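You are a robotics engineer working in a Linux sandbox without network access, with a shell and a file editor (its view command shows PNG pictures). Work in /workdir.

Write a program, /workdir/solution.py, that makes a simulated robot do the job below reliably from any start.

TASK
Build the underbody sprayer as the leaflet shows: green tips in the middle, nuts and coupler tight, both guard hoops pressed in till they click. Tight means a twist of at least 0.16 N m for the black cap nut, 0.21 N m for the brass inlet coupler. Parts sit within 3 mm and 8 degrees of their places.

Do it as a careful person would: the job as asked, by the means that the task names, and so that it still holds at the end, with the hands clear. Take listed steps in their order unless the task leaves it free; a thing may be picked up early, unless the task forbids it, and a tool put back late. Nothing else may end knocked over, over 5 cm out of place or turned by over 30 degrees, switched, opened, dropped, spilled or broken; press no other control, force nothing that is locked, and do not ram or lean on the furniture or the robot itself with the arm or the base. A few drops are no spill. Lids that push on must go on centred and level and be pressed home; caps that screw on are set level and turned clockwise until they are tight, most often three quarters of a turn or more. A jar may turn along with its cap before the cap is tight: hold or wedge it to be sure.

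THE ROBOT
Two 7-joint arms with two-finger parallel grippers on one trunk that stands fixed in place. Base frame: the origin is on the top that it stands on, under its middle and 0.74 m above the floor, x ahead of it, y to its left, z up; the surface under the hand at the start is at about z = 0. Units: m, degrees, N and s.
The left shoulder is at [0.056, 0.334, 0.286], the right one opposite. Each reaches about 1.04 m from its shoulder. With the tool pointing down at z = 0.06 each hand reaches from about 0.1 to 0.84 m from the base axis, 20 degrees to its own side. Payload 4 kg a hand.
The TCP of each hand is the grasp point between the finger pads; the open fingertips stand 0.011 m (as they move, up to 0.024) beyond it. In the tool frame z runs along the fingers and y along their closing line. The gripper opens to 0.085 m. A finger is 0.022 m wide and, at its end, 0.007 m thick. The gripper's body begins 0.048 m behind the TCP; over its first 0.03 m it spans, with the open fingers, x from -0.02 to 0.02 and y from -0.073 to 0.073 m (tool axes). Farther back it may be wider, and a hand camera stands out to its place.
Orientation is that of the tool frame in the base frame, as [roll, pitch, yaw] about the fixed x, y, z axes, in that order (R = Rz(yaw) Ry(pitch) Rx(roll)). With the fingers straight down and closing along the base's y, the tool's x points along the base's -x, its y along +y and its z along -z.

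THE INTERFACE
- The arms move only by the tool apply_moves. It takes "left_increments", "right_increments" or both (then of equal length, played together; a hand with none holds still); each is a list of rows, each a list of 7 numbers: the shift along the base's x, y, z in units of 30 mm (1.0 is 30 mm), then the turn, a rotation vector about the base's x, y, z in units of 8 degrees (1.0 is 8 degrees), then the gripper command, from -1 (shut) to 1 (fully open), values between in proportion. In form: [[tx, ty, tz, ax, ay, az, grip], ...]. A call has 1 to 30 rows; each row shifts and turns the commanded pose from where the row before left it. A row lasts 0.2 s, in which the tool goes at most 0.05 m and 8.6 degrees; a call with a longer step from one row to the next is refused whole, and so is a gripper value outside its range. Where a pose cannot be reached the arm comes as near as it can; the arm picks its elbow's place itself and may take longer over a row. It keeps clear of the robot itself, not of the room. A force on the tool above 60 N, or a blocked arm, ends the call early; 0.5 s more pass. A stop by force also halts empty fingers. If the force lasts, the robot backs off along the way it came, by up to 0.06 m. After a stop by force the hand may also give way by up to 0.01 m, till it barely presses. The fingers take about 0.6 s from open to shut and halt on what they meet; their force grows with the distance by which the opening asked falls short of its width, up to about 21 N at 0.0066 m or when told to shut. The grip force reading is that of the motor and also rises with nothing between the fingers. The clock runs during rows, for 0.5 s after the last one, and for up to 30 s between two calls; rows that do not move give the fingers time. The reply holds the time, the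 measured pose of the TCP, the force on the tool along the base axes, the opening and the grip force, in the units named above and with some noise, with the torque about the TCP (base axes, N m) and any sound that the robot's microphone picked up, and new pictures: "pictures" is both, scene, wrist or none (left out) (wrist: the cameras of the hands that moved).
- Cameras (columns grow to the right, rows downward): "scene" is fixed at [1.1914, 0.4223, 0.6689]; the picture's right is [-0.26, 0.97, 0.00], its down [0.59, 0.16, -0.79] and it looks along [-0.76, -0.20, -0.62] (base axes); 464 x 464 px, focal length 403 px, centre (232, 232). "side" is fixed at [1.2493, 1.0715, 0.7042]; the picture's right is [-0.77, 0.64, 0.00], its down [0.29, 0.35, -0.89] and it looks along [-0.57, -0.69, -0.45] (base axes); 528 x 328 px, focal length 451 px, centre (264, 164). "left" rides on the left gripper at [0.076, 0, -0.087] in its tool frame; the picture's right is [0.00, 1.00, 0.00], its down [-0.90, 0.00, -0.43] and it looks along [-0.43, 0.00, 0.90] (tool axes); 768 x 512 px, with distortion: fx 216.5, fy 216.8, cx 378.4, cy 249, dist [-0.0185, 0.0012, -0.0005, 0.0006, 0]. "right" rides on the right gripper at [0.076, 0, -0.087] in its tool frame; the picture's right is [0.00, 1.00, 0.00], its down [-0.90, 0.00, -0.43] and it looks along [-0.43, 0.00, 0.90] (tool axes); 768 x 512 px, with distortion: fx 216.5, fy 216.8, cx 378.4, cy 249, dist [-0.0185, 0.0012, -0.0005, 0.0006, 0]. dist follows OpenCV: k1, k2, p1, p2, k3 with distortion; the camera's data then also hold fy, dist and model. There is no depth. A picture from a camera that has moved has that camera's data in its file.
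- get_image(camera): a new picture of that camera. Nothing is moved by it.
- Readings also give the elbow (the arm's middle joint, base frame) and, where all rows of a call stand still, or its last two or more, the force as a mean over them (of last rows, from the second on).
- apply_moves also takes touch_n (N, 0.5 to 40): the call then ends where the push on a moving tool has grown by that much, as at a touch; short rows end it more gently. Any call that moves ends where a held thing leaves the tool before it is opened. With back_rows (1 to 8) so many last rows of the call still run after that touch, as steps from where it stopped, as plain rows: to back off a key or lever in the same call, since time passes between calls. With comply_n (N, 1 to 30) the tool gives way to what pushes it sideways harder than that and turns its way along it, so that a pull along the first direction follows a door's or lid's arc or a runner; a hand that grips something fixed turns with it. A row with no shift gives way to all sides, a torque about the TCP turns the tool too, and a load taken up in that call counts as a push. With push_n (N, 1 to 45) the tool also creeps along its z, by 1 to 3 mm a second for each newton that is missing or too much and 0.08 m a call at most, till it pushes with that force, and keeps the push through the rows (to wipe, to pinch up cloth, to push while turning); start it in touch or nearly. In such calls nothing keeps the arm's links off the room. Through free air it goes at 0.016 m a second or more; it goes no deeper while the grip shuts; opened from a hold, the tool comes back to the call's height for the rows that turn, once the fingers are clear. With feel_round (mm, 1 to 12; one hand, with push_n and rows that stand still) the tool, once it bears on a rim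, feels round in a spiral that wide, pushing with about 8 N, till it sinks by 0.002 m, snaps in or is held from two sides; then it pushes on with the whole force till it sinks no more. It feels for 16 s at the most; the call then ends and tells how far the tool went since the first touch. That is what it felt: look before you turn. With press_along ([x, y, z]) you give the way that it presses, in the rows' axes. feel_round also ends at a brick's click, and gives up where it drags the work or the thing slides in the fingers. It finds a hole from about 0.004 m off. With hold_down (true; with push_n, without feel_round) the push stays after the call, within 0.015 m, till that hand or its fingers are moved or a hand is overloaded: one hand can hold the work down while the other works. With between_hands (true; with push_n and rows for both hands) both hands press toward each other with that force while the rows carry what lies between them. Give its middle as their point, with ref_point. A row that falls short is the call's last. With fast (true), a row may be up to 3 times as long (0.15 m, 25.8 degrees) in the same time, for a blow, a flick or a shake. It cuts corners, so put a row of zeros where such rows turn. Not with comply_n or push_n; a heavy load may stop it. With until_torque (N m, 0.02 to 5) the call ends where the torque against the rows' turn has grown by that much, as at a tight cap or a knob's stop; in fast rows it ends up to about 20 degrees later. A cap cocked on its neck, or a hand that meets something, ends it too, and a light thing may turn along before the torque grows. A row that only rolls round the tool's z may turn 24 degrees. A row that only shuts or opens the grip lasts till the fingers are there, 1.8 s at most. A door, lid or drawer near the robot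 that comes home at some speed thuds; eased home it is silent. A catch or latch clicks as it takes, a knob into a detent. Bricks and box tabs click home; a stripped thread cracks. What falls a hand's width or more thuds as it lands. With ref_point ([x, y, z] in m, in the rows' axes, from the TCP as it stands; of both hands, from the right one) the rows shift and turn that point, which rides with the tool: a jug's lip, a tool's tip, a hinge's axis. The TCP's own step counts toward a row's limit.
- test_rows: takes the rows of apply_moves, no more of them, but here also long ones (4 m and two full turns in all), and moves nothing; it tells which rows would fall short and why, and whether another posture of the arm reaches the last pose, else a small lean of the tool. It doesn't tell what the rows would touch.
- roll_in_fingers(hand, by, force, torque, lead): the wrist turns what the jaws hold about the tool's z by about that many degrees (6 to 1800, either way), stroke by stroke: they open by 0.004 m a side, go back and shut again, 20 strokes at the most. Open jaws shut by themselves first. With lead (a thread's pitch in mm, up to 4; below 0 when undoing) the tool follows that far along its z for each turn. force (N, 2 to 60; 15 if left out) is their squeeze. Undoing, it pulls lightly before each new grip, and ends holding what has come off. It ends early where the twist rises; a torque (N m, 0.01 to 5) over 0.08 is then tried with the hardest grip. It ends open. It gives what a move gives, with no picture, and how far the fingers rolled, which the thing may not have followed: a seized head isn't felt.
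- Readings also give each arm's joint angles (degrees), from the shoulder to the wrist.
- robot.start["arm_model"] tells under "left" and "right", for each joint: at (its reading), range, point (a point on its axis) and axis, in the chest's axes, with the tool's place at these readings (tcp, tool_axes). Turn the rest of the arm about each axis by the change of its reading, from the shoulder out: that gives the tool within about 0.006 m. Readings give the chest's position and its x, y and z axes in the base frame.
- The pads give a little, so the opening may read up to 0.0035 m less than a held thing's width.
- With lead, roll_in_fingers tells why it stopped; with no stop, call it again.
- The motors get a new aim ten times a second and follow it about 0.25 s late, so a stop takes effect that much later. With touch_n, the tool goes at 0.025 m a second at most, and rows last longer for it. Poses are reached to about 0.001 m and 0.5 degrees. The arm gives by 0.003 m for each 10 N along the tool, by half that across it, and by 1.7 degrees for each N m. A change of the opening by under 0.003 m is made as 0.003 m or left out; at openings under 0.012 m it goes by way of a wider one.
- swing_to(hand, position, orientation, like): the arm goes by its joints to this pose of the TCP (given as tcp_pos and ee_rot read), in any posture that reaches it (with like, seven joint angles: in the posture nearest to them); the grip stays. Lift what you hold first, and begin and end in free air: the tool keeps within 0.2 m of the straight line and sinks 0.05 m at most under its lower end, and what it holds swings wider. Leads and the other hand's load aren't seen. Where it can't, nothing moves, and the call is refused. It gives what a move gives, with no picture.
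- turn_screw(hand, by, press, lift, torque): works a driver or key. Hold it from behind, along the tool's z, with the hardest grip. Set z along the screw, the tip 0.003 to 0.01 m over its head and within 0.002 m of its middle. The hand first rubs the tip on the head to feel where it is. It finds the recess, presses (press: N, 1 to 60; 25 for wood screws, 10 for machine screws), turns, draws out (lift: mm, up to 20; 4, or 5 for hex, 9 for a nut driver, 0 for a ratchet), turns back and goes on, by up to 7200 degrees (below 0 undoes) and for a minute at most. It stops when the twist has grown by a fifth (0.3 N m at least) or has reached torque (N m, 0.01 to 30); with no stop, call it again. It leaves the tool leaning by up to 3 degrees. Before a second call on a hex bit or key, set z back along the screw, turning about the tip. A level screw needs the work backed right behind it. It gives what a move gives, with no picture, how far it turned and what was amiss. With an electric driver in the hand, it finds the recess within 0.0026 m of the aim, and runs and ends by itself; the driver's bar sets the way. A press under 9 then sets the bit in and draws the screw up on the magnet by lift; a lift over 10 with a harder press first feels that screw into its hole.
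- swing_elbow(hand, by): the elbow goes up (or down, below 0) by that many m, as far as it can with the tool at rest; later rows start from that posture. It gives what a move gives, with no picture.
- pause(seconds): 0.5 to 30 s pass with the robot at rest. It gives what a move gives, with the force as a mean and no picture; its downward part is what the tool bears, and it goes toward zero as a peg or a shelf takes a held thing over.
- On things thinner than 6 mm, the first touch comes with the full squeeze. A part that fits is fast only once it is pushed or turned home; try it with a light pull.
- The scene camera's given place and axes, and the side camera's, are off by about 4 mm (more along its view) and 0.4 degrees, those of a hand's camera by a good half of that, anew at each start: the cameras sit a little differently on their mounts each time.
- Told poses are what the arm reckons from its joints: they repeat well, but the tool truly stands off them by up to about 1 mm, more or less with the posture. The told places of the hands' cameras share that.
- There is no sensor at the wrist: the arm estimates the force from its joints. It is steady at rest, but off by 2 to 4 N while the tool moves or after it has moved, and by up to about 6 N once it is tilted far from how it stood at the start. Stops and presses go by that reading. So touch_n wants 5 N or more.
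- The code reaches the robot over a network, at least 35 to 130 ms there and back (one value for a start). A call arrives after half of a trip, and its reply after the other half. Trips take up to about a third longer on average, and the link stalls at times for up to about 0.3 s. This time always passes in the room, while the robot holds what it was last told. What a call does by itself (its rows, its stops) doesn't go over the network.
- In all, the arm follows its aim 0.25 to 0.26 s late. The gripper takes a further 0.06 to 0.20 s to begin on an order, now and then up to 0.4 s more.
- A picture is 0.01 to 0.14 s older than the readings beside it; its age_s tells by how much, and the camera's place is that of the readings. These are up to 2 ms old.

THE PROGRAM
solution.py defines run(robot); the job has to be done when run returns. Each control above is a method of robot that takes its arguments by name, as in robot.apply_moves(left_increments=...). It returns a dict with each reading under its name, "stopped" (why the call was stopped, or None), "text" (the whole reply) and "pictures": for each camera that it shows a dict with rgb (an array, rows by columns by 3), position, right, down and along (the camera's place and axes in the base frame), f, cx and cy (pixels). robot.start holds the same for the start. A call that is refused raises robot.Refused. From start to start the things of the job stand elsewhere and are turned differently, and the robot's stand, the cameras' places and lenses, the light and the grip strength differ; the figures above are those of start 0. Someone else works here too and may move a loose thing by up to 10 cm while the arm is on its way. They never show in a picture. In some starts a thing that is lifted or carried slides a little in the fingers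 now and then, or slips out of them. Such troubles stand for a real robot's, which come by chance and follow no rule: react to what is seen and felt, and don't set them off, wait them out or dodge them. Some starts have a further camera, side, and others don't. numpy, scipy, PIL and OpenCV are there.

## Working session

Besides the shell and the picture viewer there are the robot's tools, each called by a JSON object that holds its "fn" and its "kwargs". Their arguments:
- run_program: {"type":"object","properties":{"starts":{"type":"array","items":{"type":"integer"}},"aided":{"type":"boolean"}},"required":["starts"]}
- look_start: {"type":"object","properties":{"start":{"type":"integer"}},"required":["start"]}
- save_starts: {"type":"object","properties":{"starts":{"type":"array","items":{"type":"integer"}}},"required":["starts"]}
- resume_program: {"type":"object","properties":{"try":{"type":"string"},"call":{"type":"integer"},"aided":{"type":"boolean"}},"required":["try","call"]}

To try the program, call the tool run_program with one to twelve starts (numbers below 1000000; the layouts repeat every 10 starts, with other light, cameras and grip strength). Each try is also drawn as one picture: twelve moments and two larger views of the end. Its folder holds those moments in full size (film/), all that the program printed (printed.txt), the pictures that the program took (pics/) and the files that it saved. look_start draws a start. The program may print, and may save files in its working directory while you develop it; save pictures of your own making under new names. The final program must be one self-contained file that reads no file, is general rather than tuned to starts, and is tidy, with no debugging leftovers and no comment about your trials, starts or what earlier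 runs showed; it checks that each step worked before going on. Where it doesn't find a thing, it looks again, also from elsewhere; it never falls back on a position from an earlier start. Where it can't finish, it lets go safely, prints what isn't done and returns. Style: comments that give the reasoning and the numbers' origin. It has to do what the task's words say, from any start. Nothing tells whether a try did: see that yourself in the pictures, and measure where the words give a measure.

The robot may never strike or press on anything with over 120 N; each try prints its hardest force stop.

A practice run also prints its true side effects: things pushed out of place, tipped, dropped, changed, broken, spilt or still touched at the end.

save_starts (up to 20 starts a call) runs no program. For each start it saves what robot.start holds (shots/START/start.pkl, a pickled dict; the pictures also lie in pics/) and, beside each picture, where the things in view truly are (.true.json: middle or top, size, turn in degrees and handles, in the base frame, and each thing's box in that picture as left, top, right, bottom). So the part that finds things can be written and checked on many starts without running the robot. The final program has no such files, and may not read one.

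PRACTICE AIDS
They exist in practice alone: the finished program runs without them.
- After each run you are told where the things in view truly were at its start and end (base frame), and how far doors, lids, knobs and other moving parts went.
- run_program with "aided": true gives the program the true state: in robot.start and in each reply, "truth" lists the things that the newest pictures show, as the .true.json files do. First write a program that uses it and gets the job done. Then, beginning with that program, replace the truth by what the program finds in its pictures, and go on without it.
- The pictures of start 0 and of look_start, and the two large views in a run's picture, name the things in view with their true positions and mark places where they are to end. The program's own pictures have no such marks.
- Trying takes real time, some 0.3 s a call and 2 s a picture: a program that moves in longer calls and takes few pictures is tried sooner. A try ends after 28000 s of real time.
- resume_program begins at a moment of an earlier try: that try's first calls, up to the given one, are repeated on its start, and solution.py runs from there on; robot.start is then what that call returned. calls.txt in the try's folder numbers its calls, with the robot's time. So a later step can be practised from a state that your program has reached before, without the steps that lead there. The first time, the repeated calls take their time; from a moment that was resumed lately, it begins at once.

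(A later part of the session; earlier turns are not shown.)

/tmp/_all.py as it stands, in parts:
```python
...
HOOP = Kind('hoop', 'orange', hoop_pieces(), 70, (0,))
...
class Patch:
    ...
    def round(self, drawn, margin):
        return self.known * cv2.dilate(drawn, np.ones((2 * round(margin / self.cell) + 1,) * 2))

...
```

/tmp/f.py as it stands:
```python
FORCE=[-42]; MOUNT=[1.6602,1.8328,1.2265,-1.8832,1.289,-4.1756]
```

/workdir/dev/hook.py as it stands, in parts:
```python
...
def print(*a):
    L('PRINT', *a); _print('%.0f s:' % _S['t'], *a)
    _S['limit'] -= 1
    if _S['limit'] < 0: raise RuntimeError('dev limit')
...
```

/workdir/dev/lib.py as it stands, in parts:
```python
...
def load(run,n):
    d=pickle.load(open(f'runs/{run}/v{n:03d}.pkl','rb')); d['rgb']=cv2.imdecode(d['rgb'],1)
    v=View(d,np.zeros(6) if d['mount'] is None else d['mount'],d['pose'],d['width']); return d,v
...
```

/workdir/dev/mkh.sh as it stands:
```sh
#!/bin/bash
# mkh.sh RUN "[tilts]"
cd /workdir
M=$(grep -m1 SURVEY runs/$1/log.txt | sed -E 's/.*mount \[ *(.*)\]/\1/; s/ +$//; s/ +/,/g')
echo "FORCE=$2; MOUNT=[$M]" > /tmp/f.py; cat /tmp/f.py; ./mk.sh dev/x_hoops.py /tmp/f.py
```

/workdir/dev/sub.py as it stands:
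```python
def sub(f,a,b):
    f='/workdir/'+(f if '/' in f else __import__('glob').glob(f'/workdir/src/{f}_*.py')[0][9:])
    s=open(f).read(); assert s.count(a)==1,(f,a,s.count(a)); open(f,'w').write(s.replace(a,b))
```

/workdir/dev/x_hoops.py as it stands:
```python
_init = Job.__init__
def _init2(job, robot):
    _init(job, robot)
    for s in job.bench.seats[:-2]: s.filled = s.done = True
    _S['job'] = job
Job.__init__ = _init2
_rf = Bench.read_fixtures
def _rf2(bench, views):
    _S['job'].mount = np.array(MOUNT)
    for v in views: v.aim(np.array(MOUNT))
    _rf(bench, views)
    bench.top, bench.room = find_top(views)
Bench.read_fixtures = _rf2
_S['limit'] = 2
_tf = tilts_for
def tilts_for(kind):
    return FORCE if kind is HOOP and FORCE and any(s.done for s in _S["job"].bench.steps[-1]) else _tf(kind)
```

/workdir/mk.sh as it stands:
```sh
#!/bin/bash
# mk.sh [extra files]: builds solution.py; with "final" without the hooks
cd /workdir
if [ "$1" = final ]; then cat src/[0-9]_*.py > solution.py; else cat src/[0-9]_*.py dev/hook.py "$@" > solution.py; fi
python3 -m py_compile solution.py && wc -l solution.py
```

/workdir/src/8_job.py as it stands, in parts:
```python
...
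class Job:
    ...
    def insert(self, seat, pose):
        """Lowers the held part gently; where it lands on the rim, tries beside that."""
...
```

```bash
cd /workdir; grep -v "VIEW" runs/021_start58/log.txt | awk '$1+0>=1213' | sed -e 's/ apply//' -e "s/'//g" -e 's/  */ /g' | grep -E "TAKE|edges|SEEN|touch_n|identify|LOCATE" | cut -c1-190; for r in 50 57; do grep -A2 "DONE" runs/018_start$r/log.txt | grep -B3 -A1 -m6 "DONE" | tail -0; grep -B1 -E "DONE (black|brass)" runs/018_start$r/log.txt | tail -2 | cut -c1-100; done
```

```text
1218.2 identify orange hoop [87.9 142.4 74.0] yaw 170 tilt 0 score 0.87
1222.8 #25 11 {touch_n: 8} p [88.1 142.8 94.4 -99.4 -14.1 -0.1] F [-1.6, -0.6, 0.1] Mz 0.02 w 20.3 J [73, 20, -16, 137, 13, 38, -1] ez 0.68 
1231.6 edges 80 [ 0.5739 0.1838 -24.34 ] share 0.64
1231.6 LOCATE orange hoop [573.9 183.8 102.0] yaw -24 tilt 0 score 0.00 off bar model 0.0 -0.4 0.0
1235.5 #31 4 {touch_n: 8} p [573.7 183.2 138.2 65.8 -13.9 0.0] F [-0.2, -0.1, -0.3] Mz 0.13 w 9.6 J [22, 43, 25, 80, -32, 69, -54] ez 0.59 
1239.3 #32 16 {touch_n: 6} p [573.0 182.9 121.5 65.7 -14.1 -0.1] F [-1.9, 0.6, -0.1] Mz 0.1 w 9.6 J [22, 44, 24, 81, -33, 67, -53] ez 0.59 
1243.6 SEEN orange hoop [574.1 183.8 102.0] yaw -24 tilt 0 score 0.89
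1248.0 #38 11 {touch_n: 8} p [574.2 183.9 121.3 66.0 -0.0 -0.1] F [-0.3, -0.5, -0.2] Mz 0.2 w 25.5 J [33, 43, 30, 84, -23, 59, -64] ez 0.59 
1252.9 #40 26 {touch_n: 30} p [573.7 183.8 120.1 65.7 -0.1 -0.4] F [-4.1, 1.4, 0.6] Mz -0.01 w 9.6 J [33, 42, 30, 85, -23, 59, -63] ez 0.59 STOP stopped in row 16 (left hand): the force on t
1268.7 TAKE orange hoop [137.6 134.1 74.0] yaw 170 tilt 0 score 0.83 pose [137.9 136.0 94.8 -99.8 -42.0 0.0] open 20.0 cost 2.7 for (-178, 0)
1275.5 identify orange hoop [137.1 133.2 74.0] yaw 170 tilt 0 score 0.87
1280.0 #55 11 {touch_n: 8} p [137.6 135.3 94.1 -99.5 -42.0 0.2] F [-0.3, -1.4, -0.4] Mz 0.05 w 19.7 J [73, 41, -15, 115, 19, 69, -3] ez 0.60 
1289.1 edges 80 [ 0.2496 0.3308 -24.0496] share 0.62
1289.1 LOCATE orange hoop [249.6 330.8 102.0] yaw -24 tilt 0 score 0.00 off bar model 0.0 -0.1 0.0
1294.5 #61 5 {touch_n: 8} p [249.0 328.1 138.0 65.7 -42.0 0.1] F [-2.5, -0.1, -1.9] Mz 0.4 w 9.6 J [-24, 29, 14, 127, -27, 67, -7] ez 0.65 
1298.5 #62 15 {touch_n: 6} p [248.6 328.9 121.6 65.7 -42.0 0.1] F [-2.7, 1.9, -0.2] Mz 0.52 w 9.6 J [-25, 32, 13, 128, -28, 64, -5] ez 0.64 STOP stopped in row 15 (left hand): the force on t
1303.2 SEEN orange hoop [250.1 330.6 102.0] yaw -24 tilt 0 score 0.89
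1308.2 #68 11 {touch_n: 8} p [249.4 328.6 122.8 65.9 -41.8 0.0] F [-3.2, -0.4, -0.6] Mz 0.53 w 25.5 J [-27, 31, 11, 128, -27, 63, -7] ez 0.65 
1312.1 #70 26 {touch_n: 30} p [248.4 329.6 121.7 65.8 -41.9 0.0] F [-2.7, 1.7, -1.1] Mz 0.35 w 9.6 J [-27, 31, 11, 128, -27, 63, -6] ez 0.65 STOP stopped in row 11 (left hand): the force on 
1039.5   #702 apply 5  p [380.0 160.8 147.5 -13.7 -0.0 -0.3] F [-0.7, 0.6, 0.4] Mz -0.22 w 38.8 J [7
1039.5 DONE brass coupler (0, 46) turned 1625
 993.8   #683 apply 5  p [298.8 141.5 147.0 -24.1 -0.1 0.0] F [1.3, 1.5, -1.4] Mz 0.18 w 39.6 J [78,
 993.8 DONE brass coupler (0, 46) turned 1209
```

```bash
cd /workdir; dev/mkh.sh 018_start50 "[-35]"; sed -n 701,704p runs/018_start50/calls.txt
```

```text
FORCE=[-35]; MOUNT=[-0.3875,0.2356,-2.5808,-0.3527,0.3817,-0.5388]
1761 solution.py
701 1038.0 s apply_moves
702 1039.5 s apply_moves
703 1041.1 s apply_moves
704 1045.3 s swing_to
```

{"fn": "resume_program", "kwargs": {"try": "018_start50", "call": 702}}

```text
start 50: the program ran to its end; ended at 1169 s after 75 calls; force stops 0; side effects: none; picture: runs/022_start50/film.png
truly, at the start (base frame, m): spray bar middle [0.39, 0.21, 0.039], turned 179.0 degrees; blue strainer middle [0.767, 0.335, 0.016], turned 61.0 degrees; yellow spray tip middle [0.722, 0.274, 0.016], turned -90.0 degrees; blue strainer middle [0.665, 0.332, 0.016], turned 132.0 degrees; green spray tip middle [0.722, 0.222, 0.016], turned -90.0 degrees; blue strainer middle [0.776, 0.191, 0.02], turned -173.0 degrees; green spray tip middle [0.756, 0.086, 0.015], turned -4.0 degrees; blue strainer middle [0.765, 0.246, 0.02], turned 151.0 degrees; yellow spray tip middle [0.722, 0.17, 0.016], turned -90.0 degrees; red strainer middle [0.759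, 0.003, 0.016], turned 93.0 degrees; black cap nut middle [0.666, 0.274, 0.017], turned -90.0 degrees; black cap nut middle [0.716, 0.338, 0.013], turned 39.0 degrees; black cap nut middle [0.651, 0.195, 0.017], turned -46.0 degrees; black cap nut middle [0.666, 0.118, 0.017], turned -90.0 degrees; brass inlet coupler middle [0.565, 0.037, 0.016], turned -64.0 degrees; orange guard hoop middle [0.137, 0.177, 0.053], turned -175.0 degrees
truly, at the end (base frame, m): spray bar middle [0.386, 0.208, 0.039], turned 175.0 degrees; blue strainer middle [0.518, 0.208, 0.07], turned 46.0 degrees; yellow spray tip middle [0.256, 0.232, 0.091], turned -114.0 degrees; blue strainer middle [0.432, 0.215, 0.07], turned 108.0 degrees; green spray tip middle [0.432, 0.215, 0.091], turned -103.0 degrees; blue strainer middle [0.255, 0.232, 0.07], turned 71.0 degrees; green spray tip middle [0.341, 0.223, 0.091], turned -9.0 degrees; blue strainer middle [0.341, 0.224, 0.071], turned 138.0 degrees; yellow spray tip middle [0.518, 0.207, 0.091], turned -96.0 degrees; red strainer middle [0.382, 0.163, 0.07], turned 87.0 degrees; black cap nut middle [0.341, 0.224, 0.081], turned 0.0 degrees; black cap nut middle [0.255, 0.232, 0.08], turned 45.0 degrees; black cap nut middle [0.433, 0.216, 0.08], turned -70.0 degrees; black cap nut middle [0.518, 0.208, 0.08], turned -94.0 degrees; brass inlet coupler middle [0.381, 0.162, 0.091], turned -114.0 degrees; orange guard hoop middle [0.208, 0.225, 0.079], turned 175.0 degrees
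1169 s: The sprayer is built.
wall 256 s, sim 1169 s, 19 pictures
```

```bash
cd /workdir; python3 - <<'E'
import pickle,glob
for s in range(20):
    try: d=pickle.load(open(f'shots/{s}/start.pkl','rb'))
    except Exception as e: print(s,'-'); continue
    print(s,d['left_tcp_pos'],d['left_ee_rot'],[round(j) for j in d['left_joint angles']],d['right_tcp_pos'],[round(j) for j in d['right_joint angles']], d['chest position'])
E
```

```text
0 [0.438, 0.3221, 0.2634] [180.0, 0.1, -179.9] [-48, 28, -72, 100, 28, 73, 150] [0.3744, -0.0375, 0.2775] [38, 18, -7, 90, 2, 72, 135] [0.0001, -0.0, 0.2857]
1 [0.3866, 0.25, 0.3376] [-180.0, 0.1, -180.0] [124, -29, 79, 99, 28, 87, 132] [0.3759, -0.0151, 0.36] [44, 18, 0, 75, 0, 87, 135] [-0.0001, -0.0, 0.2857]
2 [0.4991, 0.4078, 0.2621] [180.0, 0.0, 180.0] [28, 28, 59, 90, -25, 75, -146] [0.3736, -0.0443, 0.3536] [41, 15, -2, 80, 1, 85, 137] [0.0001, 0.0, 0.2856]
3 [0.4605, 0.3442, 0.3117] [-179.6, 0.0, -179.9] [125, -45, 80, 92, 44, 95, 136] [0.3741, -0.039, 0.2968] [38, 18, -7, 88, 2, 75, 135] [0.0002, -0.0001, 0.2858]
4 -
5 [0.4763, 0.4717, 0.3231] [180.0, 0.0, 180.0] [4, 19, 33, 83, -10, 81, -151] [0.3728, -0.0503, 0.2968] [34, 17, -11, 89, 3, 75, 135] [0.0, 0.0, 0.2859]
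6 [0.376, 0.266, 0.342] [-179.9, 0.0, -179.9] [122, -34, 72, 100, 32, 92, 127] [0.4446, -0.1166, 0.3337] [10, 20, -28, 79, 9, 83, 142] [0.0002, 0.0001, 0.286]
7 [0.4721, 0.5223, 0.3499] [-180.0, 0.0, -180.0] [9, 25, 56, 76, -20, 89, -136] [0.3727, -0.048, 0.3378] [34, 16, -11, 83, 3, 82, 135] [-0.0001, 0.0001, 0.2858]
8 [0.5031, 0.4687, 0.3105] [-180.0, 0.1, 179.9] [18, 28, 58, 80, -24, 84, -140] [0.3762, 0.0007, 0.3333] [46, 20, 0, 77, 0, 83, 134] [0.0001, 0.0001, 0.2858]
9 [0.4055, 0.4664, 0.297] [180.0, 0.0, 180.0] [30, 16, 66, 99, -15, 75, -140] [0.3741, -0.0374, 0.3269] [38, 17, -7, 83, 2, 80, 135] [0.0002, 0.0001, 0.2858]
10 [0.4384, 0.3212, 0.3193] [-179.9, 0.1, -180.0] [-52, 31, -84, 92, 30, 85, 146] [0.3742, -0.0336, 0.3009] [38, 18, -6, 86, 2, 76, 135] [-0.0, -0.0002, 0.2855]
11 [0.3602, 0.286, 0.3659] [-180.0, 0.0, 180.0] [-59, 33, -109, 96, 32, 96, 130] [0.3759, -0.0171, 0.3379] [44, 18, -1, 79, 0, 83, 135] [-0.0001, 0.0, 0.2858]
12 [0.4736, 0.4853, 0.2654] [180.0, 0.0, -180.0] [6, 22, 38, 90, -14, 72, -145] [0.3767, 0.0043, 0.3359] [48, 20, 2, 76, -1, 84, 134] [0.0001, 0.0001, 0.2857]
13 [0.4504, 0.3041, 0.3067] [180.0, 0.1, -180.0] [-46, 29, -76, 92, 28, 82, 147] [0.4542, -0.0723, 0.3622] [25, 22, -12, 69, 5, 89, 143] [-0.0, -0.0001, 0.2857]
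14 [0.4521, 0.301, 0.3368] [179.8, 0.0, -180.0] [-31, 17, -47, 87, 12, 82, 163] [0.3755, -0.0176, 0.2627] [42, 21, -4, 89, 2, 70, 134] [-0.0001, -0.0001, 0.2859]
15 [0.445, 0.442, 0.2852] [180.0, 0.0, -180.0] [16, 16, 43, 95, -12, 73, -151] [0.3749, -0.0304, 0.2866] [38, 19, -8, 88, 3, 74, 134] [0.0002, 0.0, 0.2858]
16 [0.4669, 0.2777, 0.3655] [180.0, -0.1, 180.0] [-36, 27, -71, 79, 25, 92, 148] [0.4541, -0.0765, 0.351] [23, 22, -16, 71, 6, 87, 142] [-0.0, -0.0, 0.2859]
17 [0.4092, 0.4756, 0.3579] [179.9, 0.2, -180.0] [20, 11, 54, 89, -9, 84, -146] [0.3739, -0.0376, 0.3294] [38, 17, -7, 83, 2, 81, 135] [-0.0, 0.0, 0.2857]
18 [0.4816, 0.4015, 0.2919] [180.0, 0.0, 180.0] [17, 19, 37, 90, -12, 75, -158] [0.3762, -0.0072, 0.2992] [43, 20, -3, 83, 1, 77, 134] [0.0002, -0.0001, 0.2857]
19 [0.4582, 0.4418, 0.2685] [-179.9, 0.0, -180.0] [28, 24, 63, 96, -22, 74, -141] [0.3757, 0.0047, 0.267] [44, 23, -3, 85, 1, 72, 132] [0.0001, -0.0, 0.2857]
```

```bash
cd /workdir; python3 - <<'E'
import sys
sys.path.insert(0,'dev')
from sub import sub
sub('6','''    return sorted(range(-42, 50, 7) if kind is HOOP else range(-21, 29, 7), key=abs)''','''    return sorted(range(42, -43, -7) if kind is HOOP else range(28, -22, -7), key=abs)''')
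E
./mk.sh
```

```text
1743 solution.py
```

{"fn": "run_program", "kwargs": {"starts": [60,61,62,63,64,65,66,67,68,69]}}

```text
start 60: the program ran to its end; ended at 1132 s after 717 calls; force stops 0; side effects: none; picture: runs/023_start60/film.png
truly, at the start (base frame, m): spray bar middle [0.39, 0.21, 0.039], turned 179.0 degrees; blue strainer middle [0.767, 0.335, 0.016], turned 61.0 degrees; yellow spray tip middle [0.722, 0.274, 0.016], turned -90.0 degrees; blue strainer middle [0.665, 0.332, 0.016], turned 132.0 degrees; green spray tip middle [0.722, 0.222, 0.016], turned -90.0 degrees; blue strainer middle [0.776, 0.191, 0.02], turned -173.0 degrees; green spray tip middle [0.756, 0.086, 0.015], turned -4.0 degrees; blue strainer middle [0.765, 0.246, 0.02], turned 151.0 degrees; yellow spray tip middle [0.722, 0.17, 0.016], turned -90.0 degrees; red strainer middle [0.759, 0.003, 0.016], turned 93.0 degrees; black cap nut middle [0.666, 0.274, 0.017], turned -90.0 degrees; black cap nut middle [0.716, 0.338, 0.013], turned 39.0 degrees; black cap nut middle [0.651, 0.195, 0.017], turned -46.0 degrees; black cap nut middle [0.666, 0.118, 0.017], turned -90.0 degrees; brass inlet coupler middle [0.565, 0.037, 0.016], turned -64.0 degrees; orange guard hoop middle [0.137, 0.177, 0.053], turned -175.0 degrees
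truly, at the end (base frame, m): spray bar middle [0.386, 0.206, 0.039], turned 176.0 degrees; blue strainer middle [0.341, 0.22, 0.07], turned 35.0 degrees; yellow spray tip middle [0.256, 0.226, 0.091], turned -112.0 degrees; blue strainer middle [0.519, 0.21, 0.071], turned 120.0 degrees; green spray tip middle [0.433, 0.215, 0.091], turned -103.0 degrees; blue strainer middle [0.256, 0.226, 0.071], turned 72.0 degrees; green spray tip middle [0.341, 0.22, 0.091], turned -9.0 degrees; blue strainer middle [0.433, 0.215, 0.071], turned 139.0 degrees; yellow spray tip middle [0.518, 0.21, 0.091], turned -93.0 degrees; red strainer middle [0.383, 0.161, 0.07], turned 90.0 degrees; black cap nut middle [0.341, 0.221, 0.08], turned -76.0 degrees; black cap nut middle [0.255, 0.227, 0.081], turned 18.0 degrees; black cap nut middle [0.433, 0.215, 0.081], turned 21.0 degrees; black cap nut middle [0.519, 0.209, 0.081], turned -34.0 degrees; brass inlet coupler middle [0.383, 0.16, 0.091], turned -112.0 degrees; orange guard hoop middle [0.209, 0.218, 0.079], turned 177.0 degrees
52 s: Trying again: the blue strainer is not where it was.
1132 s: The sprayer is built.
wall 2859 s, sim 1132 s, 103 pictures

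start 61: the program ran to its end; ended at 1218 s after 753 calls; force stops 0; side effects: none; picture: runs/023_start61/film.png
truly, at the start (base frame, m): spray bar middle [0.405, 0.18, 0.039], turned -179.0 degrees; blue strainer middle [0.778, 0.274, 0.02], turned -90.0 degrees; yellow spray tip middle [0.743, 0.34, 0.011], turned 161.0 degrees; blue strainer middle [0.64, 0.23, 0.02], turned 53.0 degrees; green spray tip middle [0.734, 0.243, 0.012], turned -154.0 degrees; blue strainer middle [0.781, 0.328, 0.016], turned -93.0 degrees; green spray tip middle [0.743, 0.102, 0.015], turned 158.0 degrees; blue strainer middle [0.756, 0.181, 0.02], turned 62.0 degrees; yellow spray tip middle [0.722, 0.17, 0.016], turned -90.0 degrees; red strainer middle [0.769, -0.004, 0.016], turned -65.0 degrees; black cap nut middle [0.635, 0.343, 0.013], turned 124.0 degrees; black cap nut middle [0.652, 0.285, 0.017], turned 163.0 degrees; black cap nut middle [0.666, 0.17, 0.017], turned -90.0 degrees; black cap nut middle [0.666, 0.118, 0.017], turned -90.0 degrees; brass inlet coupler middle [0.571, 0.063, 0.016], turned 113.0 degrees; orange guard hoop middle [0.138, 0.147, 0.053], turned 171.0 degrees
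truly, at the end (base frame, m): spray bar middle [0.412, 0.18, 0.039], turned -180.0 degrees; blue strainer middle [0.28, 0.191, 0.071], turned -171.0 degrees; yellow spray tip middle [0.545, 0.192, 0.091], turned 138.0 degrees; blue strainer middle [0.544, 0.192, 0.07], turned 43.0 degrees; green spray tip middle [0.366, 0.191, 0.091], turned 59.0 degrees; blue strainer middle [0.366, 0.191, 0.07], turned -124.0 degrees; green spray tip middle [0.458, 0.192, 0.091], turned 157.0 degrees; blue strainer middle [0.458, 0.192, 0.071], turned 52.0 degrees; yellow spray tip middle [0.28, 0.191, 0.091], turned -111.0 degrees; red strainer middle [0.412, 0.135, 0.07], turned -65.0 degrees; black cap nut middle [0.544, 0.192, 0.08], turned 92.0 degrees; black cap nut middle [0.28, 0.192, 0.081], turned -148.0 degrees; black cap nut middle [0.458, 0.192, 0.08], turned -81.0 degrees; black cap nut middle [0.366, 0.192, 0.08], turned -115.0 degrees; brass inlet coupler middle [0.412, 0.134, 0.091], turned 71.0 degrees; orange guard hoop middle [0.234, 0.18, 0.079], turned -180.0 degrees
924 s: Trying again: the fingers met something beside the brass coupler.
1218 s: The sprayer is built.
wall 3198 s, sim 1218 s, 109 pictures

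start 62: the program ran to its end; ended at 1204 s after 768 calls; force stops 0; side effects: none; picture: runs/023_start62/film.png
truly, at the start (base frame, m): spray bar middle [0.392, 0.236, 0.039], turned 18.0 degrees; blue strainer middle [0.778, 0.274, 0.02], turned -90.0 degrees; yellow spray tip middle [0.722, 0.274, 0.016], turned -90.0 degrees; blue strainer middle [0.739, 0.342, 0.016], turned -130.0 degrees; green spray tip middle [0.722, 0.222, 0.016], turned -90.0 degrees; blue strainer middle [0.778, 0.17, 0.02], turned -90.0 degrees; green spray tip middle [0.722, 0.118, 0.016], turned -90.0 degrees; blue strainer middle [0.778, 0.118, 0.02], turned -90.0 degrees; yellow spray tip middle [0.722, 0.17, 0.016], turned -90.0 degrees; red strainer middle [0.755, 0.043, 0.02], turned -135.0 degrees; black cap nut middle [0.666, 0.274, 0.017], turned -90.0 degrees; black cap nut middle [0.666, 0.325, 0.013], turned -90.0 degrees; black cap nut middle [0.666, 0.17, 0.017], turned -90.0 degrees; black cap nut middle [0.666, 0.118, 0.017], turned -90.0 degrees; brass inlet coupler middle [0.595, 0.03, 0.016], turned -23.0 degrees; orange guard hoop middle [0.14, 0.162, 0.053], turned 177.0 degrees
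truly, at the end (base frame, m): spray bar middle [0.399, 0.233, 0.039], turned 16.0 degrees; blue strainer middle [0.275, 0.186, 0.07], turned -174.0 degrees; yellow spray tip middle [0.276, 0.187, 0.091], turned -124.0 degrees; blue strainer middle [0.529, 0.257, 0.071], turned -143.0 degrees; green spray tip middle [0.447, 0.234, 0.091], turned -94.0 degrees; blue strainer middle [0.447, 0.234, 0.07], turned -93.0 degrees; green spray tip middle [0.358, 0.21, 0.091], turned -93.0 degrees; blue strainer middle [0.358, 0.21, 0.071], turned -94.0 degrees; yellow spray tip middle [0.529, 0.257, 0.091], turned -93.0 degrees; red strainer middle [0.387, 0.276, 0.07], turned -128.0 degrees; black cap nut middle [0.358, 0.209, 0.081], turned -22.0 degrees; black cap nut middle [0.275, 0.186, 0.08], turned -43.0 degrees; black cap nut middle [0.529, 0.257, 0.081], turned -30.0 degrees; black cap nut middle [0.446, 0.234, 0.08], turned -95.0 degrees; brass inlet coupler middle [0.387, 0.277, 0.091], turned 64.0 degrees; orange guard hoop middle [0.227, 0.185, 0.079], turned -164.0 degrees
577 s: Trying again: the black nut is not where it was.
1204 s: The sprayer is built.
wall 3293 s, sim 1204 s, 105 pictures

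start 63: the program ran to its end; ended at 1124 s after 710 calls; force stops 0; side effects: none; picture: runs/023_start63/film.png
truly, at the start (base frame, m): spray bar middle [0.41, 0.117, 0.039], turned -177.0 degrees; blue strainer middle [0.752, 0.263, 0.02], turned 4.0 degrees; yellow spray tip middle [0.714, 0.279, 0.015], turned -168.0 degrees; blue strainer middle [0.778, 0.216, 0.02], turned -88.0 degrees; green spray tip middle [0.722, 0.214, 0.016], turned -88.0 degrees; blue strainer middle [0.78, 0.164, 0.02], turned -88.0 degrees; green spray tip middle [0.756, 0.053, 0.015], turned 22.0 degrees; blue strainer middle [0.781, 0.112, 0.02], turned -88.0 degrees; yellow spray tip middle [0.724, 0.162, 0.016], turned -88.0 degrees; red strainer middle [0.778, 0.326, 0.016], turned 24.0 degrees; black cap nut middle [0.664, 0.265, 0.017], turned -88.0 degrees; black cap nut middle [0.666, 0.213, 0.017], turned -88.0 degrees; black cap nut middle [0.668, 0.161, 0.017], turned -88.0 degrees; black cap nut middle [0.669, 0.109, 0.017], turned -88.0 degrees; brass inlet coupler middle [0.684, 0.005, 0.017], turned -97.0 degrees; orange guard hoop middle [0.143, 0.173, 0.053], turned -167.0 degrees
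truly, at the end (base frame, m): spray bar middle [0.417, 0.122, 0.039], turned 179.0 degrees; blue strainer middle [0.548, 0.132, 0.071], turned -8.0 degrees; yellow spray tip middle [0.285, 0.136, 0.091], turned 75.0 degrees; blue strainer middle [0.463, 0.133, 0.071], turned -111.0 degrees; green spray tip middle [0.463, 0.132, 0.091], turned -111.0 degrees; blue strainer middle [0.371, 0.135, 0.07], turned -112.0 degrees; green spray tip middle [0.372, 0.134, 0.091], turned -6.0 degrees; blue strainer middle [0.285, 0.136, 0.071], turned -145.0 degrees; yellow spray tip middle [0.548, 0.132, 0.091], turned -101.0 degrees; red strainer middle [0.416, 0.075, 0.07], turned -22.0 degrees; black cap nut middle [0.285, 0.136, 0.081], turned 1.0 degrees; black cap nut middle [0.549, 0.132, 0.081], turned -25.0 degrees; black cap nut middle [0.463, 0.133, 0.081], turned -46.0 degrees; black cap nut middle [0.371, 0.135, 0.08], turned -120.0 degrees; brass inlet coupler middle [0.416, 0.076, 0.091], turned 26.0 degrees; orange guard hoop middle [0.239, 0.125, 0.079], turned 179.0 degrees
1124 s: The sprayer is built.
wall 2886 s, sim 1124 s, 103 pictures

start 64: the program ran to its end; ended at 1159 s after 721 calls; force stops 0; side effects: none; picture: runs/023_start64/film.png
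truly, at the start (base frame, m): spray bar middle [0.408, 0.186, 0.039], turned -9.0 degrees; blue strainer middle [0.787, 0.338, 0.016], turned -14.0 degrees; yellow spray tip middle [0.747, 0.317, 0.011], turned 8.0 degrees; blue strainer middle [0.75, 0.256, 0.02], turned -116.0 degrees; green spray tip middle [0.722, 0.222, 0.016], turned -90.0 degrees; blue strainer middle [0.769, 0.134, 0.02], turned -27.0 degrees; green spray tip middle [0.722, 0.118, 0.016], turned -90.0 degrees; blue strainer middle [0.635, 0.321, 0.016], turned -28.0 degrees; yellow spray tip middle [0.722, 0.17, 0.016], turned -90.0 degrees; red strainer middle [0.788, 0.006, 0.016], turned 8.0 degrees; black cap nut middle [0.666, 0.274, 0.017], turned -90.0 degrees; black cap nut middle [0.666, 0.222, 0.017], turned -90.0 degrees; black cap nut middle [0.666, 0.17, 0.017], turned -90.0 degrees; black cap nut middle [0.666, 0.118, 0.017], turned -90.0 degrees; brass inlet coupler middle [0.665, -0.078, 0.016], turned -24.0 degrees; orange guard hoop middle [0.154, 0.162, 0.053], turned 173.0 degrees
truly, at the end (base frame, m): spray bar middle [0.403, 0.19, 0.039], turned -11.0 degrees; blue strainer middle [0.355, 0.187, 0.07], turned -48.0 degrees; yellow spray tip middle [0.271, 0.203, 0.091], turned -25.0 degrees; blue strainer middle [0.446, 0.169, 0.07], turned -131.0 degrees; green spray tip middle [0.446, 0.169, 0.091], turned -104.0 degrees; blue strainer middle [0.271, 0.202, 0.071], turned -92.0 degrees; green spray tip middle [0.355, 0.186, 0.091], turned -105.0 degrees; blue strainer middle [0.53, 0.153, 0.07], turned -52.0 degrees; yellow spray tip middle [0.529, 0.154, 0.091], turned -104.0 degrees; red strainer middle [0.412, 0.234, 0.07], turned -17.0 degrees; black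 cap nut middle [0.271, 0.203, 0.081], turned -14.0 degrees; black cap nut middle [0.53, 0.154, 0.08], turned -118.0 degrees; black cap nut middle [0.355, 0.187, 0.08], turned -119.0 degrees; black cap nut middle [0.446, 0.17, 0.08], turned -110.0 degrees; brass inlet coupler middle [0.411, 0.235, 0.091], turned 68.0 degrees; orange guard hoop middle [0.228, 0.223, 0.079], turned 170.0 degrees
53 s: Trying again: the blue strainer is not where it was.
1159 s: The sprayer is built.
wall 3136 s, sim 1159 s, 105 pictures

start 65: the program ran to its end; ended at 1145 s after 712 calls; force stops 0; side effects: none; picture: runs/023_start65/film.png
truly, at the start (base frame, m): spray bar middle [0.401, 0.284, 0.039], turned 9.0 degrees; blue strainer middle [0.684, 0.216, 0.02], turned 35.0 degrees; yellow spray tip middle [0.722, 0.274, 0.016], turned -90.0 degrees; blue strainer middle [0.728, 0.321, 0.016], turned -60.0 degrees; green spray tip middle [0.754, 0.215, 0.015], turned -86.0 degrees; blue strainer middle [0.77, 0.155, 0.02], turned 90.0 degrees; green spray tip middle [0.722, 0.118, 0.016], turned -90.0 degrees; blue strainer middle [0.778, 0.118, 0.02], turned -90.0 degrees; yellow spray tip middle [0.722, 0.17, 0.016], turned -90.0 degrees; red strainer middle [0.778, 0.066, 0.02], turned -90.0 degrees; black cap nut middle [0.666, 0.274, 0.017], turned -90.0 degrees; black cap nut middle [0.674, 0.339, 0.013], turned 132.0 degrees; black cap nut middle [0.666, 0.17, 0.017], turned -90.0 degrees; black cap nut middle [0.666, 0.118, 0.017], turned -90.0 degrees; brass inlet coupler middle [0.693, -0.069, 0.016], turned -95.0 degrees; orange guard hoop middle [0.139, 0.176, 0.053], turned 174.0 degrees
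truly, at the end (base frame, m): spray bar middle [0.398, 0.29, 0.039], turned 8.0 degrees; blue strainer middle [0.53, 0.296, 0.07], turned 32.0 degrees; yellow spray tip middle [0.269, 0.262, 0.091], turned -102.0 degrees; blue strainer middle [0.445, 0.284, 0.071], turned -71.0 degrees; green spray tip middle [0.355, 0.273, 0.091], turned -110.0 degrees; blue strainer middle [0.354, 0.272, 0.07], turned 87.0 degrees; green spray tip middle [0.445, 0.284, 0.091], turned -81.0 degrees; blue strainer middle [0.269, 0.262, 0.07], turned -3.0 degrees; yellow spray tip middle [0.53, 0.297, 0.091], turned -93.0 degrees; red strainer middle [0.393, 0.335, 0.07], turned -93.0 degrees; black cap nut middle [0.269, 0.261, 0.08], turned -116.0 degrees; black cap nut middle [0.531, 0.296, 0.08], turned 106.0 degrees; black cap nut middle [0.354, 0.272, 0.08], turned -100.0 degrees; black cap nut middle [0.445, 0.284, 0.081], turned -40.0 degrees; brass inlet coupler middle [0.392, 0.336, 0.091], turned 60.0 degrees; orange guard hoop middle [0.222, 0.267, 0.079], turned -173.0 degrees
1145 s: The sprayer is built.
wall 3068 s, sim 1145 s, 97 pictures

start 66: the program ran to its end; ended at 1167 s after 742 calls; force stops 0; side effects: none; picture: runs/023_start66/film.png
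truly, at the start (base frame, m): spray bar middle [0.416, 0.072, 0.039], turned 176.0 degrees; blue strainer middle [0.706, 0.33, 0.016], turned 89.0 degrees; yellow spray tip middle [0.646, 0.341, 0.011], turned 131.0 degrees; blue strainer middle [0.778, 0.222, 0.02], turned -90.0 degrees; green spray tip middle [0.739, 0.242, 0.012], turned 155.0 degrees; blue strainer middle [0.778, 0.17, 0.02], turned -90.0 degrees; green spray tip middle [0.722, 0.119, 0.016], turned -90.0 degrees; blue strainer middle [0.762, 0.132, 0.02], turned -152.0 degrees; yellow spray tip middle [0.722, 0.17, 0.016], turned -90.0 degrees; red strainer middle [0.776, 0.091, 0.02], turned 32.0 degrees; black cap nut middle [0.666, 0.274, 0.017], turned -90.0 degrees; black cap nut middle [0.666, 0.222, 0.017], turned -90.0 degrees; black cap nut middle [0.666, 0.17, 0.017], turned -90.0 degrees; black cap nut middle [0.666, 0.118, 0.017], turned -90.0 degrees; brass inlet coupler middle [0.707, 0.091, 0.02], turned 123.0 degrees; orange guard hoop middle [0.153, 0.158, 0.053], turned -171.0 degrees
truly, at the end (base frame, m): spray bar middle [0.414, 0.099, 0.039], turned 148.0 degrees; blue strainer middle [0.533, 0.039, 0.07], turned 29.0 degrees; yellow spray tip middle [0.533, 0.038, 0.091], turned 70.0 degrees; blue strainer middle [0.46, 0.084, 0.07], turned -137.0 degrees; green spray tip middle [0.383, 0.134, 0.091], turned 92.0 degrees; blue strainer middle [0.382, 0.135, 0.07], turned -149.0 degrees; green spray tip middle [0.461, 0.084, 0.091], turned -69.0 degrees; blue strainer middle [0.31, 0.18, 0.07], turned 146.0 degrees; yellow spray tip middle [0.309, 0.179, 0.091], turned -163.0 degrees; red strainer middle [0.39, 0.061, 0.07], turned -20.0 degrees; black cap nut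 middle [0.31, 0.18, 0.08], turned -136.0 degrees; black cap nut middle [0.532, 0.038, 0.08], turned -155.0 degrees; black cap nut middle [0.382, 0.134, 0.08], turned -121.0 degrees; black cap nut middle [0.46, 0.084, 0.08], turned -148.0 degrees; brass inlet coupler middle [0.39, 0.06, 0.091], turned -120.0 degrees; orange guard hoop middle [0.264, 0.195, 0.079], turned 148.0 degrees
1167 s: The sprayer is built.
wall 3205 s, sim 1167 s, 101 pictures

start 67: the program ran to its end; ended at 2020 s after 904 calls; force stops 0; side effects: bar nut2 is still touched; picture: runs/023_start67/film.png
truly, at the start (base frame, m): spray bar middle [0.295, 0.189, 0.039], turned -174.0 degrees; blue strainer middle [0.678, 0.274, 0.02], turned -90.0 degrees; yellow spray tip middle [0.622, 0.274, 0.016], turned -90.0 degrees; blue strainer middle [0.662, 0.333, 0.016], turned 1.0 degrees; green spray tip middle [0.641, 0.225, 0.015], turned 109.0 degrees; blue strainer middle [0.553, 0.336, 0.016], turned 114.0 degrees; green spray tip middle [0.628, 0.098, 0.015], turned 108.0 degrees; blue strainer middle [0.613, 0.333, 0.016], turned 76.0 degrees; yellow spray tip middle [0.622, 0.17, 0.016], turned -90.0 degrees; red strainer middle [0.678, 0.066, 0.02], turned -90.0 degrees; black cap nut middle [0.576, 0.282, 0.017], turned -57.0 degrees; black cap nut middle [0.566, 0.222, 0.017], turned -90.0 degrees; black cap nut middle [0.566, 0.17, 0.017], turned -90.0 degrees; black cap nut middle [0.566, 0.118, 0.017], turned -90.0 degrees; brass inlet coupler middle [0.48, 0.062, 0.016], turned -20.0 degrees; orange guard hoop middle [0.043, 0.191, 0.053], turned -172.0 degrees
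truly, at the end (base frame, m): spray bar middle [0.295, 0.191, 0.039], turned -173.0 degrees; blue strainer middle [0.163, 0.186, 0.071], turned -137.0 degrees; yellow spray tip middle [0.164, 0.185, 0.091], turned -139.0 degrees; blue strainer middle [0.249, 0.196, 0.071], turned -38.0 degrees; green spray tip middle [0.339, 0.208, 0.091], turned -77.0 degrees; blue strainer middle [0.424, 0.218, 0.071], turned 94.0 degrees; green spray tip middle [0.249, 0.196, 0.091], turned 92.0 degrees; blue strainer middle [0.339, 0.208, 0.071], turned 47.0 degrees; yellow spray tip middle [0.424, 0.218, 0.091], turned -91.0 degrees; red strainer middle [0.3, 0.145, 0.071], turned -112.0 degrees; black cap nut middle [0.576, 0.282, 0.017], turned -57.0 degrees; black cap nut middle [0.425, 0.219, 0.081], turned -52.0 degrees; black cap nut middle [0.341, 0.204, 0.163], turned 17.0 degrees; black cap nut middle [0.34, 0.208, 0.087], turned -63.0 degrees; brass inlet coupler middle [0.48, 0.062, 0.016], turned -20.0 degrees; orange guard hoop middle [0.043, 0.191, 0.053], turned -172.0 degrees
496 s: Trying again: the black nut is not seen in its seat.
637 s: Trying again: the black nut would not go in.
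800 s: Trying again: the black nut would not go in.
965 s: Trying again: the black nut would not go in.
1129 s: Trying again: the black nut would not go in.
1294 s: Trying again: the black nut would not go in.
1462 s: Trying again: the black nut would not go in.
1630 s: Trying again: the black nut would not go in.
1716 s: Trying again: a move ended early (stopped in row 5 (left hand): the held thing left the tool; the commanded pose is now the measured one).
1858 s: Trying again: the black nut would not go in.
2020 s: Trying again: the black nut would not go in.
tion.py", line 1501, in put
    raise Trouble(f'the {seat.kind.name} would not go in')
<run_path>.Trouble: the black nut would not go in

During handling of the above exception, another exception occurred:

Traceback (most recent call last):
  File "solution.py", line 1740, in run
    _run(_Robot(robot))
    ~~~~^^^^^^^^^^^^^^^
  File "solution.py", line 1656, in run
    job.build()
    ~~~~~~~~~^^
  File "solution.py", line 1636, in build
    print(f'Trying again: {trouble}.')
    ~~~~~^^^^^^^^^^^^^^^^^^^^^^^^^^^^^
  File "solution.py", line 1677, in print
    if _S['limit'] < 0: raise RuntimeError('dev limit')
                        ^^^^^^^^^^^^^^^^^^^^^^^^^^^^^^^
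RuntimeError: dev limit

wall 6383 s, sim 2020 s, 228 pictures

start 68: the program ran to its end; ended at 1258 s after 747 calls; force stops 0; side effects: none; picture: runs/023_start68/film.png
truly, at the start (base frame, m): spray bar middle [0.405, 0.258, 0.039], turned -17.0 degrees; blue strainer middle [0.761, 0.297, 0.02], turned 65.0 degrees; yellow spray tip middle [0.722, 0.274, 0.016], turned -90.0 degrees; blue strainer middle [0.653, 0.32, 0.016], turned 69.0 degrees; green spray tip middle [0.713, 0.186, 0.012], turned 120.0 degrees; blue strainer middle [0.785, 0.0, 0.016], turned -60.0 degrees; green spray tip middle [0.746, 0.111, 0.015], turned -84.0 degrees; blue strainer middle [0.778, 0.118, 0.02], turned -90.0 degrees; yellow spray tip middle [0.707, 0.163, 0.015], turned 143.0 degrees; red strainer middle [0.758, 0.218, 0.02], turned 171.0 degrees; black cap nut middle [0.785, 0.342, 0.013], turned 6.0 degrees; black cap nut middle [0.666, 0.222, 0.017], turned -90.0 degrees; black cap nut middle [0.666, 0.17, 0.017], turned -90.0 degrees; black cap nut middle [0.666, 0.118, 0.017], turned -90.0 degrees; brass inlet coupler middle [0.653, 0.0, 0.016], turned 8.0 degrees; orange guard hoop middle [0.136, 0.134, 0.053], turned 170.0 degrees
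truly, at the end (base frame, m): spray bar middle [0.403, 0.26, 0.039], turned -19.0 degrees; blue strainer middle [0.443, 0.234, 0.071], turned 44.0 degrees; yellow spray tip middle [0.524, 0.207, 0.091], turned -104.0 degrees; blue strainer middle [0.524, 0.206, 0.07], turned 46.0 degrees; green spray tip middle [0.355, 0.263, 0.091], turned 160.0 degrees; blue strainer middle [0.274, 0.292, 0.07], turned -135.0 degrees; green spray tip middle [0.443, 0.234, 0.091], turned -86.0 degrees; blue strainer middle [0.355, 0.263, 0.071], turned -79.0 degrees; yellow spray tip middle [0.274, 0.292, 0.091], turned -41.0 degrees; red strainer middle [0.418, 0.303, 0.07], turned 169.0 degrees; black cap nut middle [0.274, 0.291, 0.08], turned 2.0 degrees; black cap nut middle [0.524, 0.206, 0.08], turned -114.0 degrees; black cap nut middle [0.442, 0.234, 0.081], turned -21.0 degrees; black cap nut middle [0.355, 0.263, 0.081], turned -7.0 degrees; brass inlet coupler middle [0.417, 0.304, 0.091], turned 66.0 degrees; orange guard hoop middle [0.234, 0.317, 0.079], turned -18.0 degrees
1258 s: The sprayer is built.
wall 3315 s, sim 1258 s, 101 pictures

start 69: the program ran to its end; ended at 1157 s after 741 calls; force stops 0; side effects: none; picture: runs/023_start69/film.png
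truly, at the start (base frame, m): spray bar middle [0.404, 0.198, 0.039], turned 172.0 degrees; blue strainer middle [0.75, 0.328, 0.016], turned 102.0 degrees; yellow spray tip middle [0.722, 0.274, 0.016], turned -90.0 degrees; blue strainer middle [0.756, 0.24, 0.02], turned 12.0 degrees; green spray tip middle [0.722, 0.222, 0.016], turned -90.0 degrees; blue strainer middle [0.77, 0.005, 0.009], turned 166.0 degrees; green spray tip middle [0.742, 0.089, 0.015], turned 19.0 degrees; blue strainer middle [0.778, 0.118, 0.02], turned -90.0 degrees; yellow spray tip middle [0.722, 0.17, 0.016], turned -90.0 degrees; red strainer middle [0.655, 0.342, 0.016], turned 137.0 degrees; black cap nut middle [0.705, 0.328, 0.013], turned -89.0 degrees; black cap nut middle [0.666, 0.222, 0.017], turned -90.0 degrees; black cap nut middle [0.666, 0.17, 0.017], turned -90.0 degrees; black cap nut middle [0.666, 0.118, 0.017], turned -90.0 degrees; brass inlet coupler middle [0.541, 0.059, 0.016], turned 167.0 degrees; orange guard hoop middle [0.152, 0.185, 0.053], turned 174.0 degrees
truly, at the end (base frame, m): spray bar middle [0.403, 0.206, 0.039], turned 166.0 degrees; blue strainer middle [0.534, 0.188, 0.07], turned 77.0 degrees; yellow spray tip middle [0.278, 0.248, 0.091], turned -116.0 degrees; blue strainer middle [0.451, 0.208, 0.07], turned -6.0 degrees; green spray tip middle [0.451, 0.208, 0.091], turned -108.0 degrees; blue strainer middle [0.278, 0.249, 0.071], turned 71.0 degrees; green spray tip middle [0.361, 0.229, 0.091], turned 11.0 degrees; blue strainer middle [0.361, 0.23, 0.07], turned -99.0 degrees; yellow spray tip middle [0.534, 0.188, 0.091], turned -108.0 degrees; red strainer middle [0.392, 0.162, 0.07], turned 100.0 degrees; black cap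 nut middle [0.451, 0.207, 0.08], turned -130.0 degrees; black cap nut middle [0.534, 0.187, 0.08], turned -120.0 degrees; black cap nut middle [0.361, 0.229, 0.08], turned -120.0 degrees; black cap nut middle [0.278, 0.249, 0.081], turned -27.0 degrees; brass inlet coupler middle [0.392, 0.162, 0.091], turned 40.0 degrees; orange guard hoop middle [0.23, 0.248, 0.079], turned 167.0 degrees
294 s: Trying again: the black nut is not where it was.
1157 s: The sprayer is built.
wall 3051 s, sim 1157 s, 106 pictures
```

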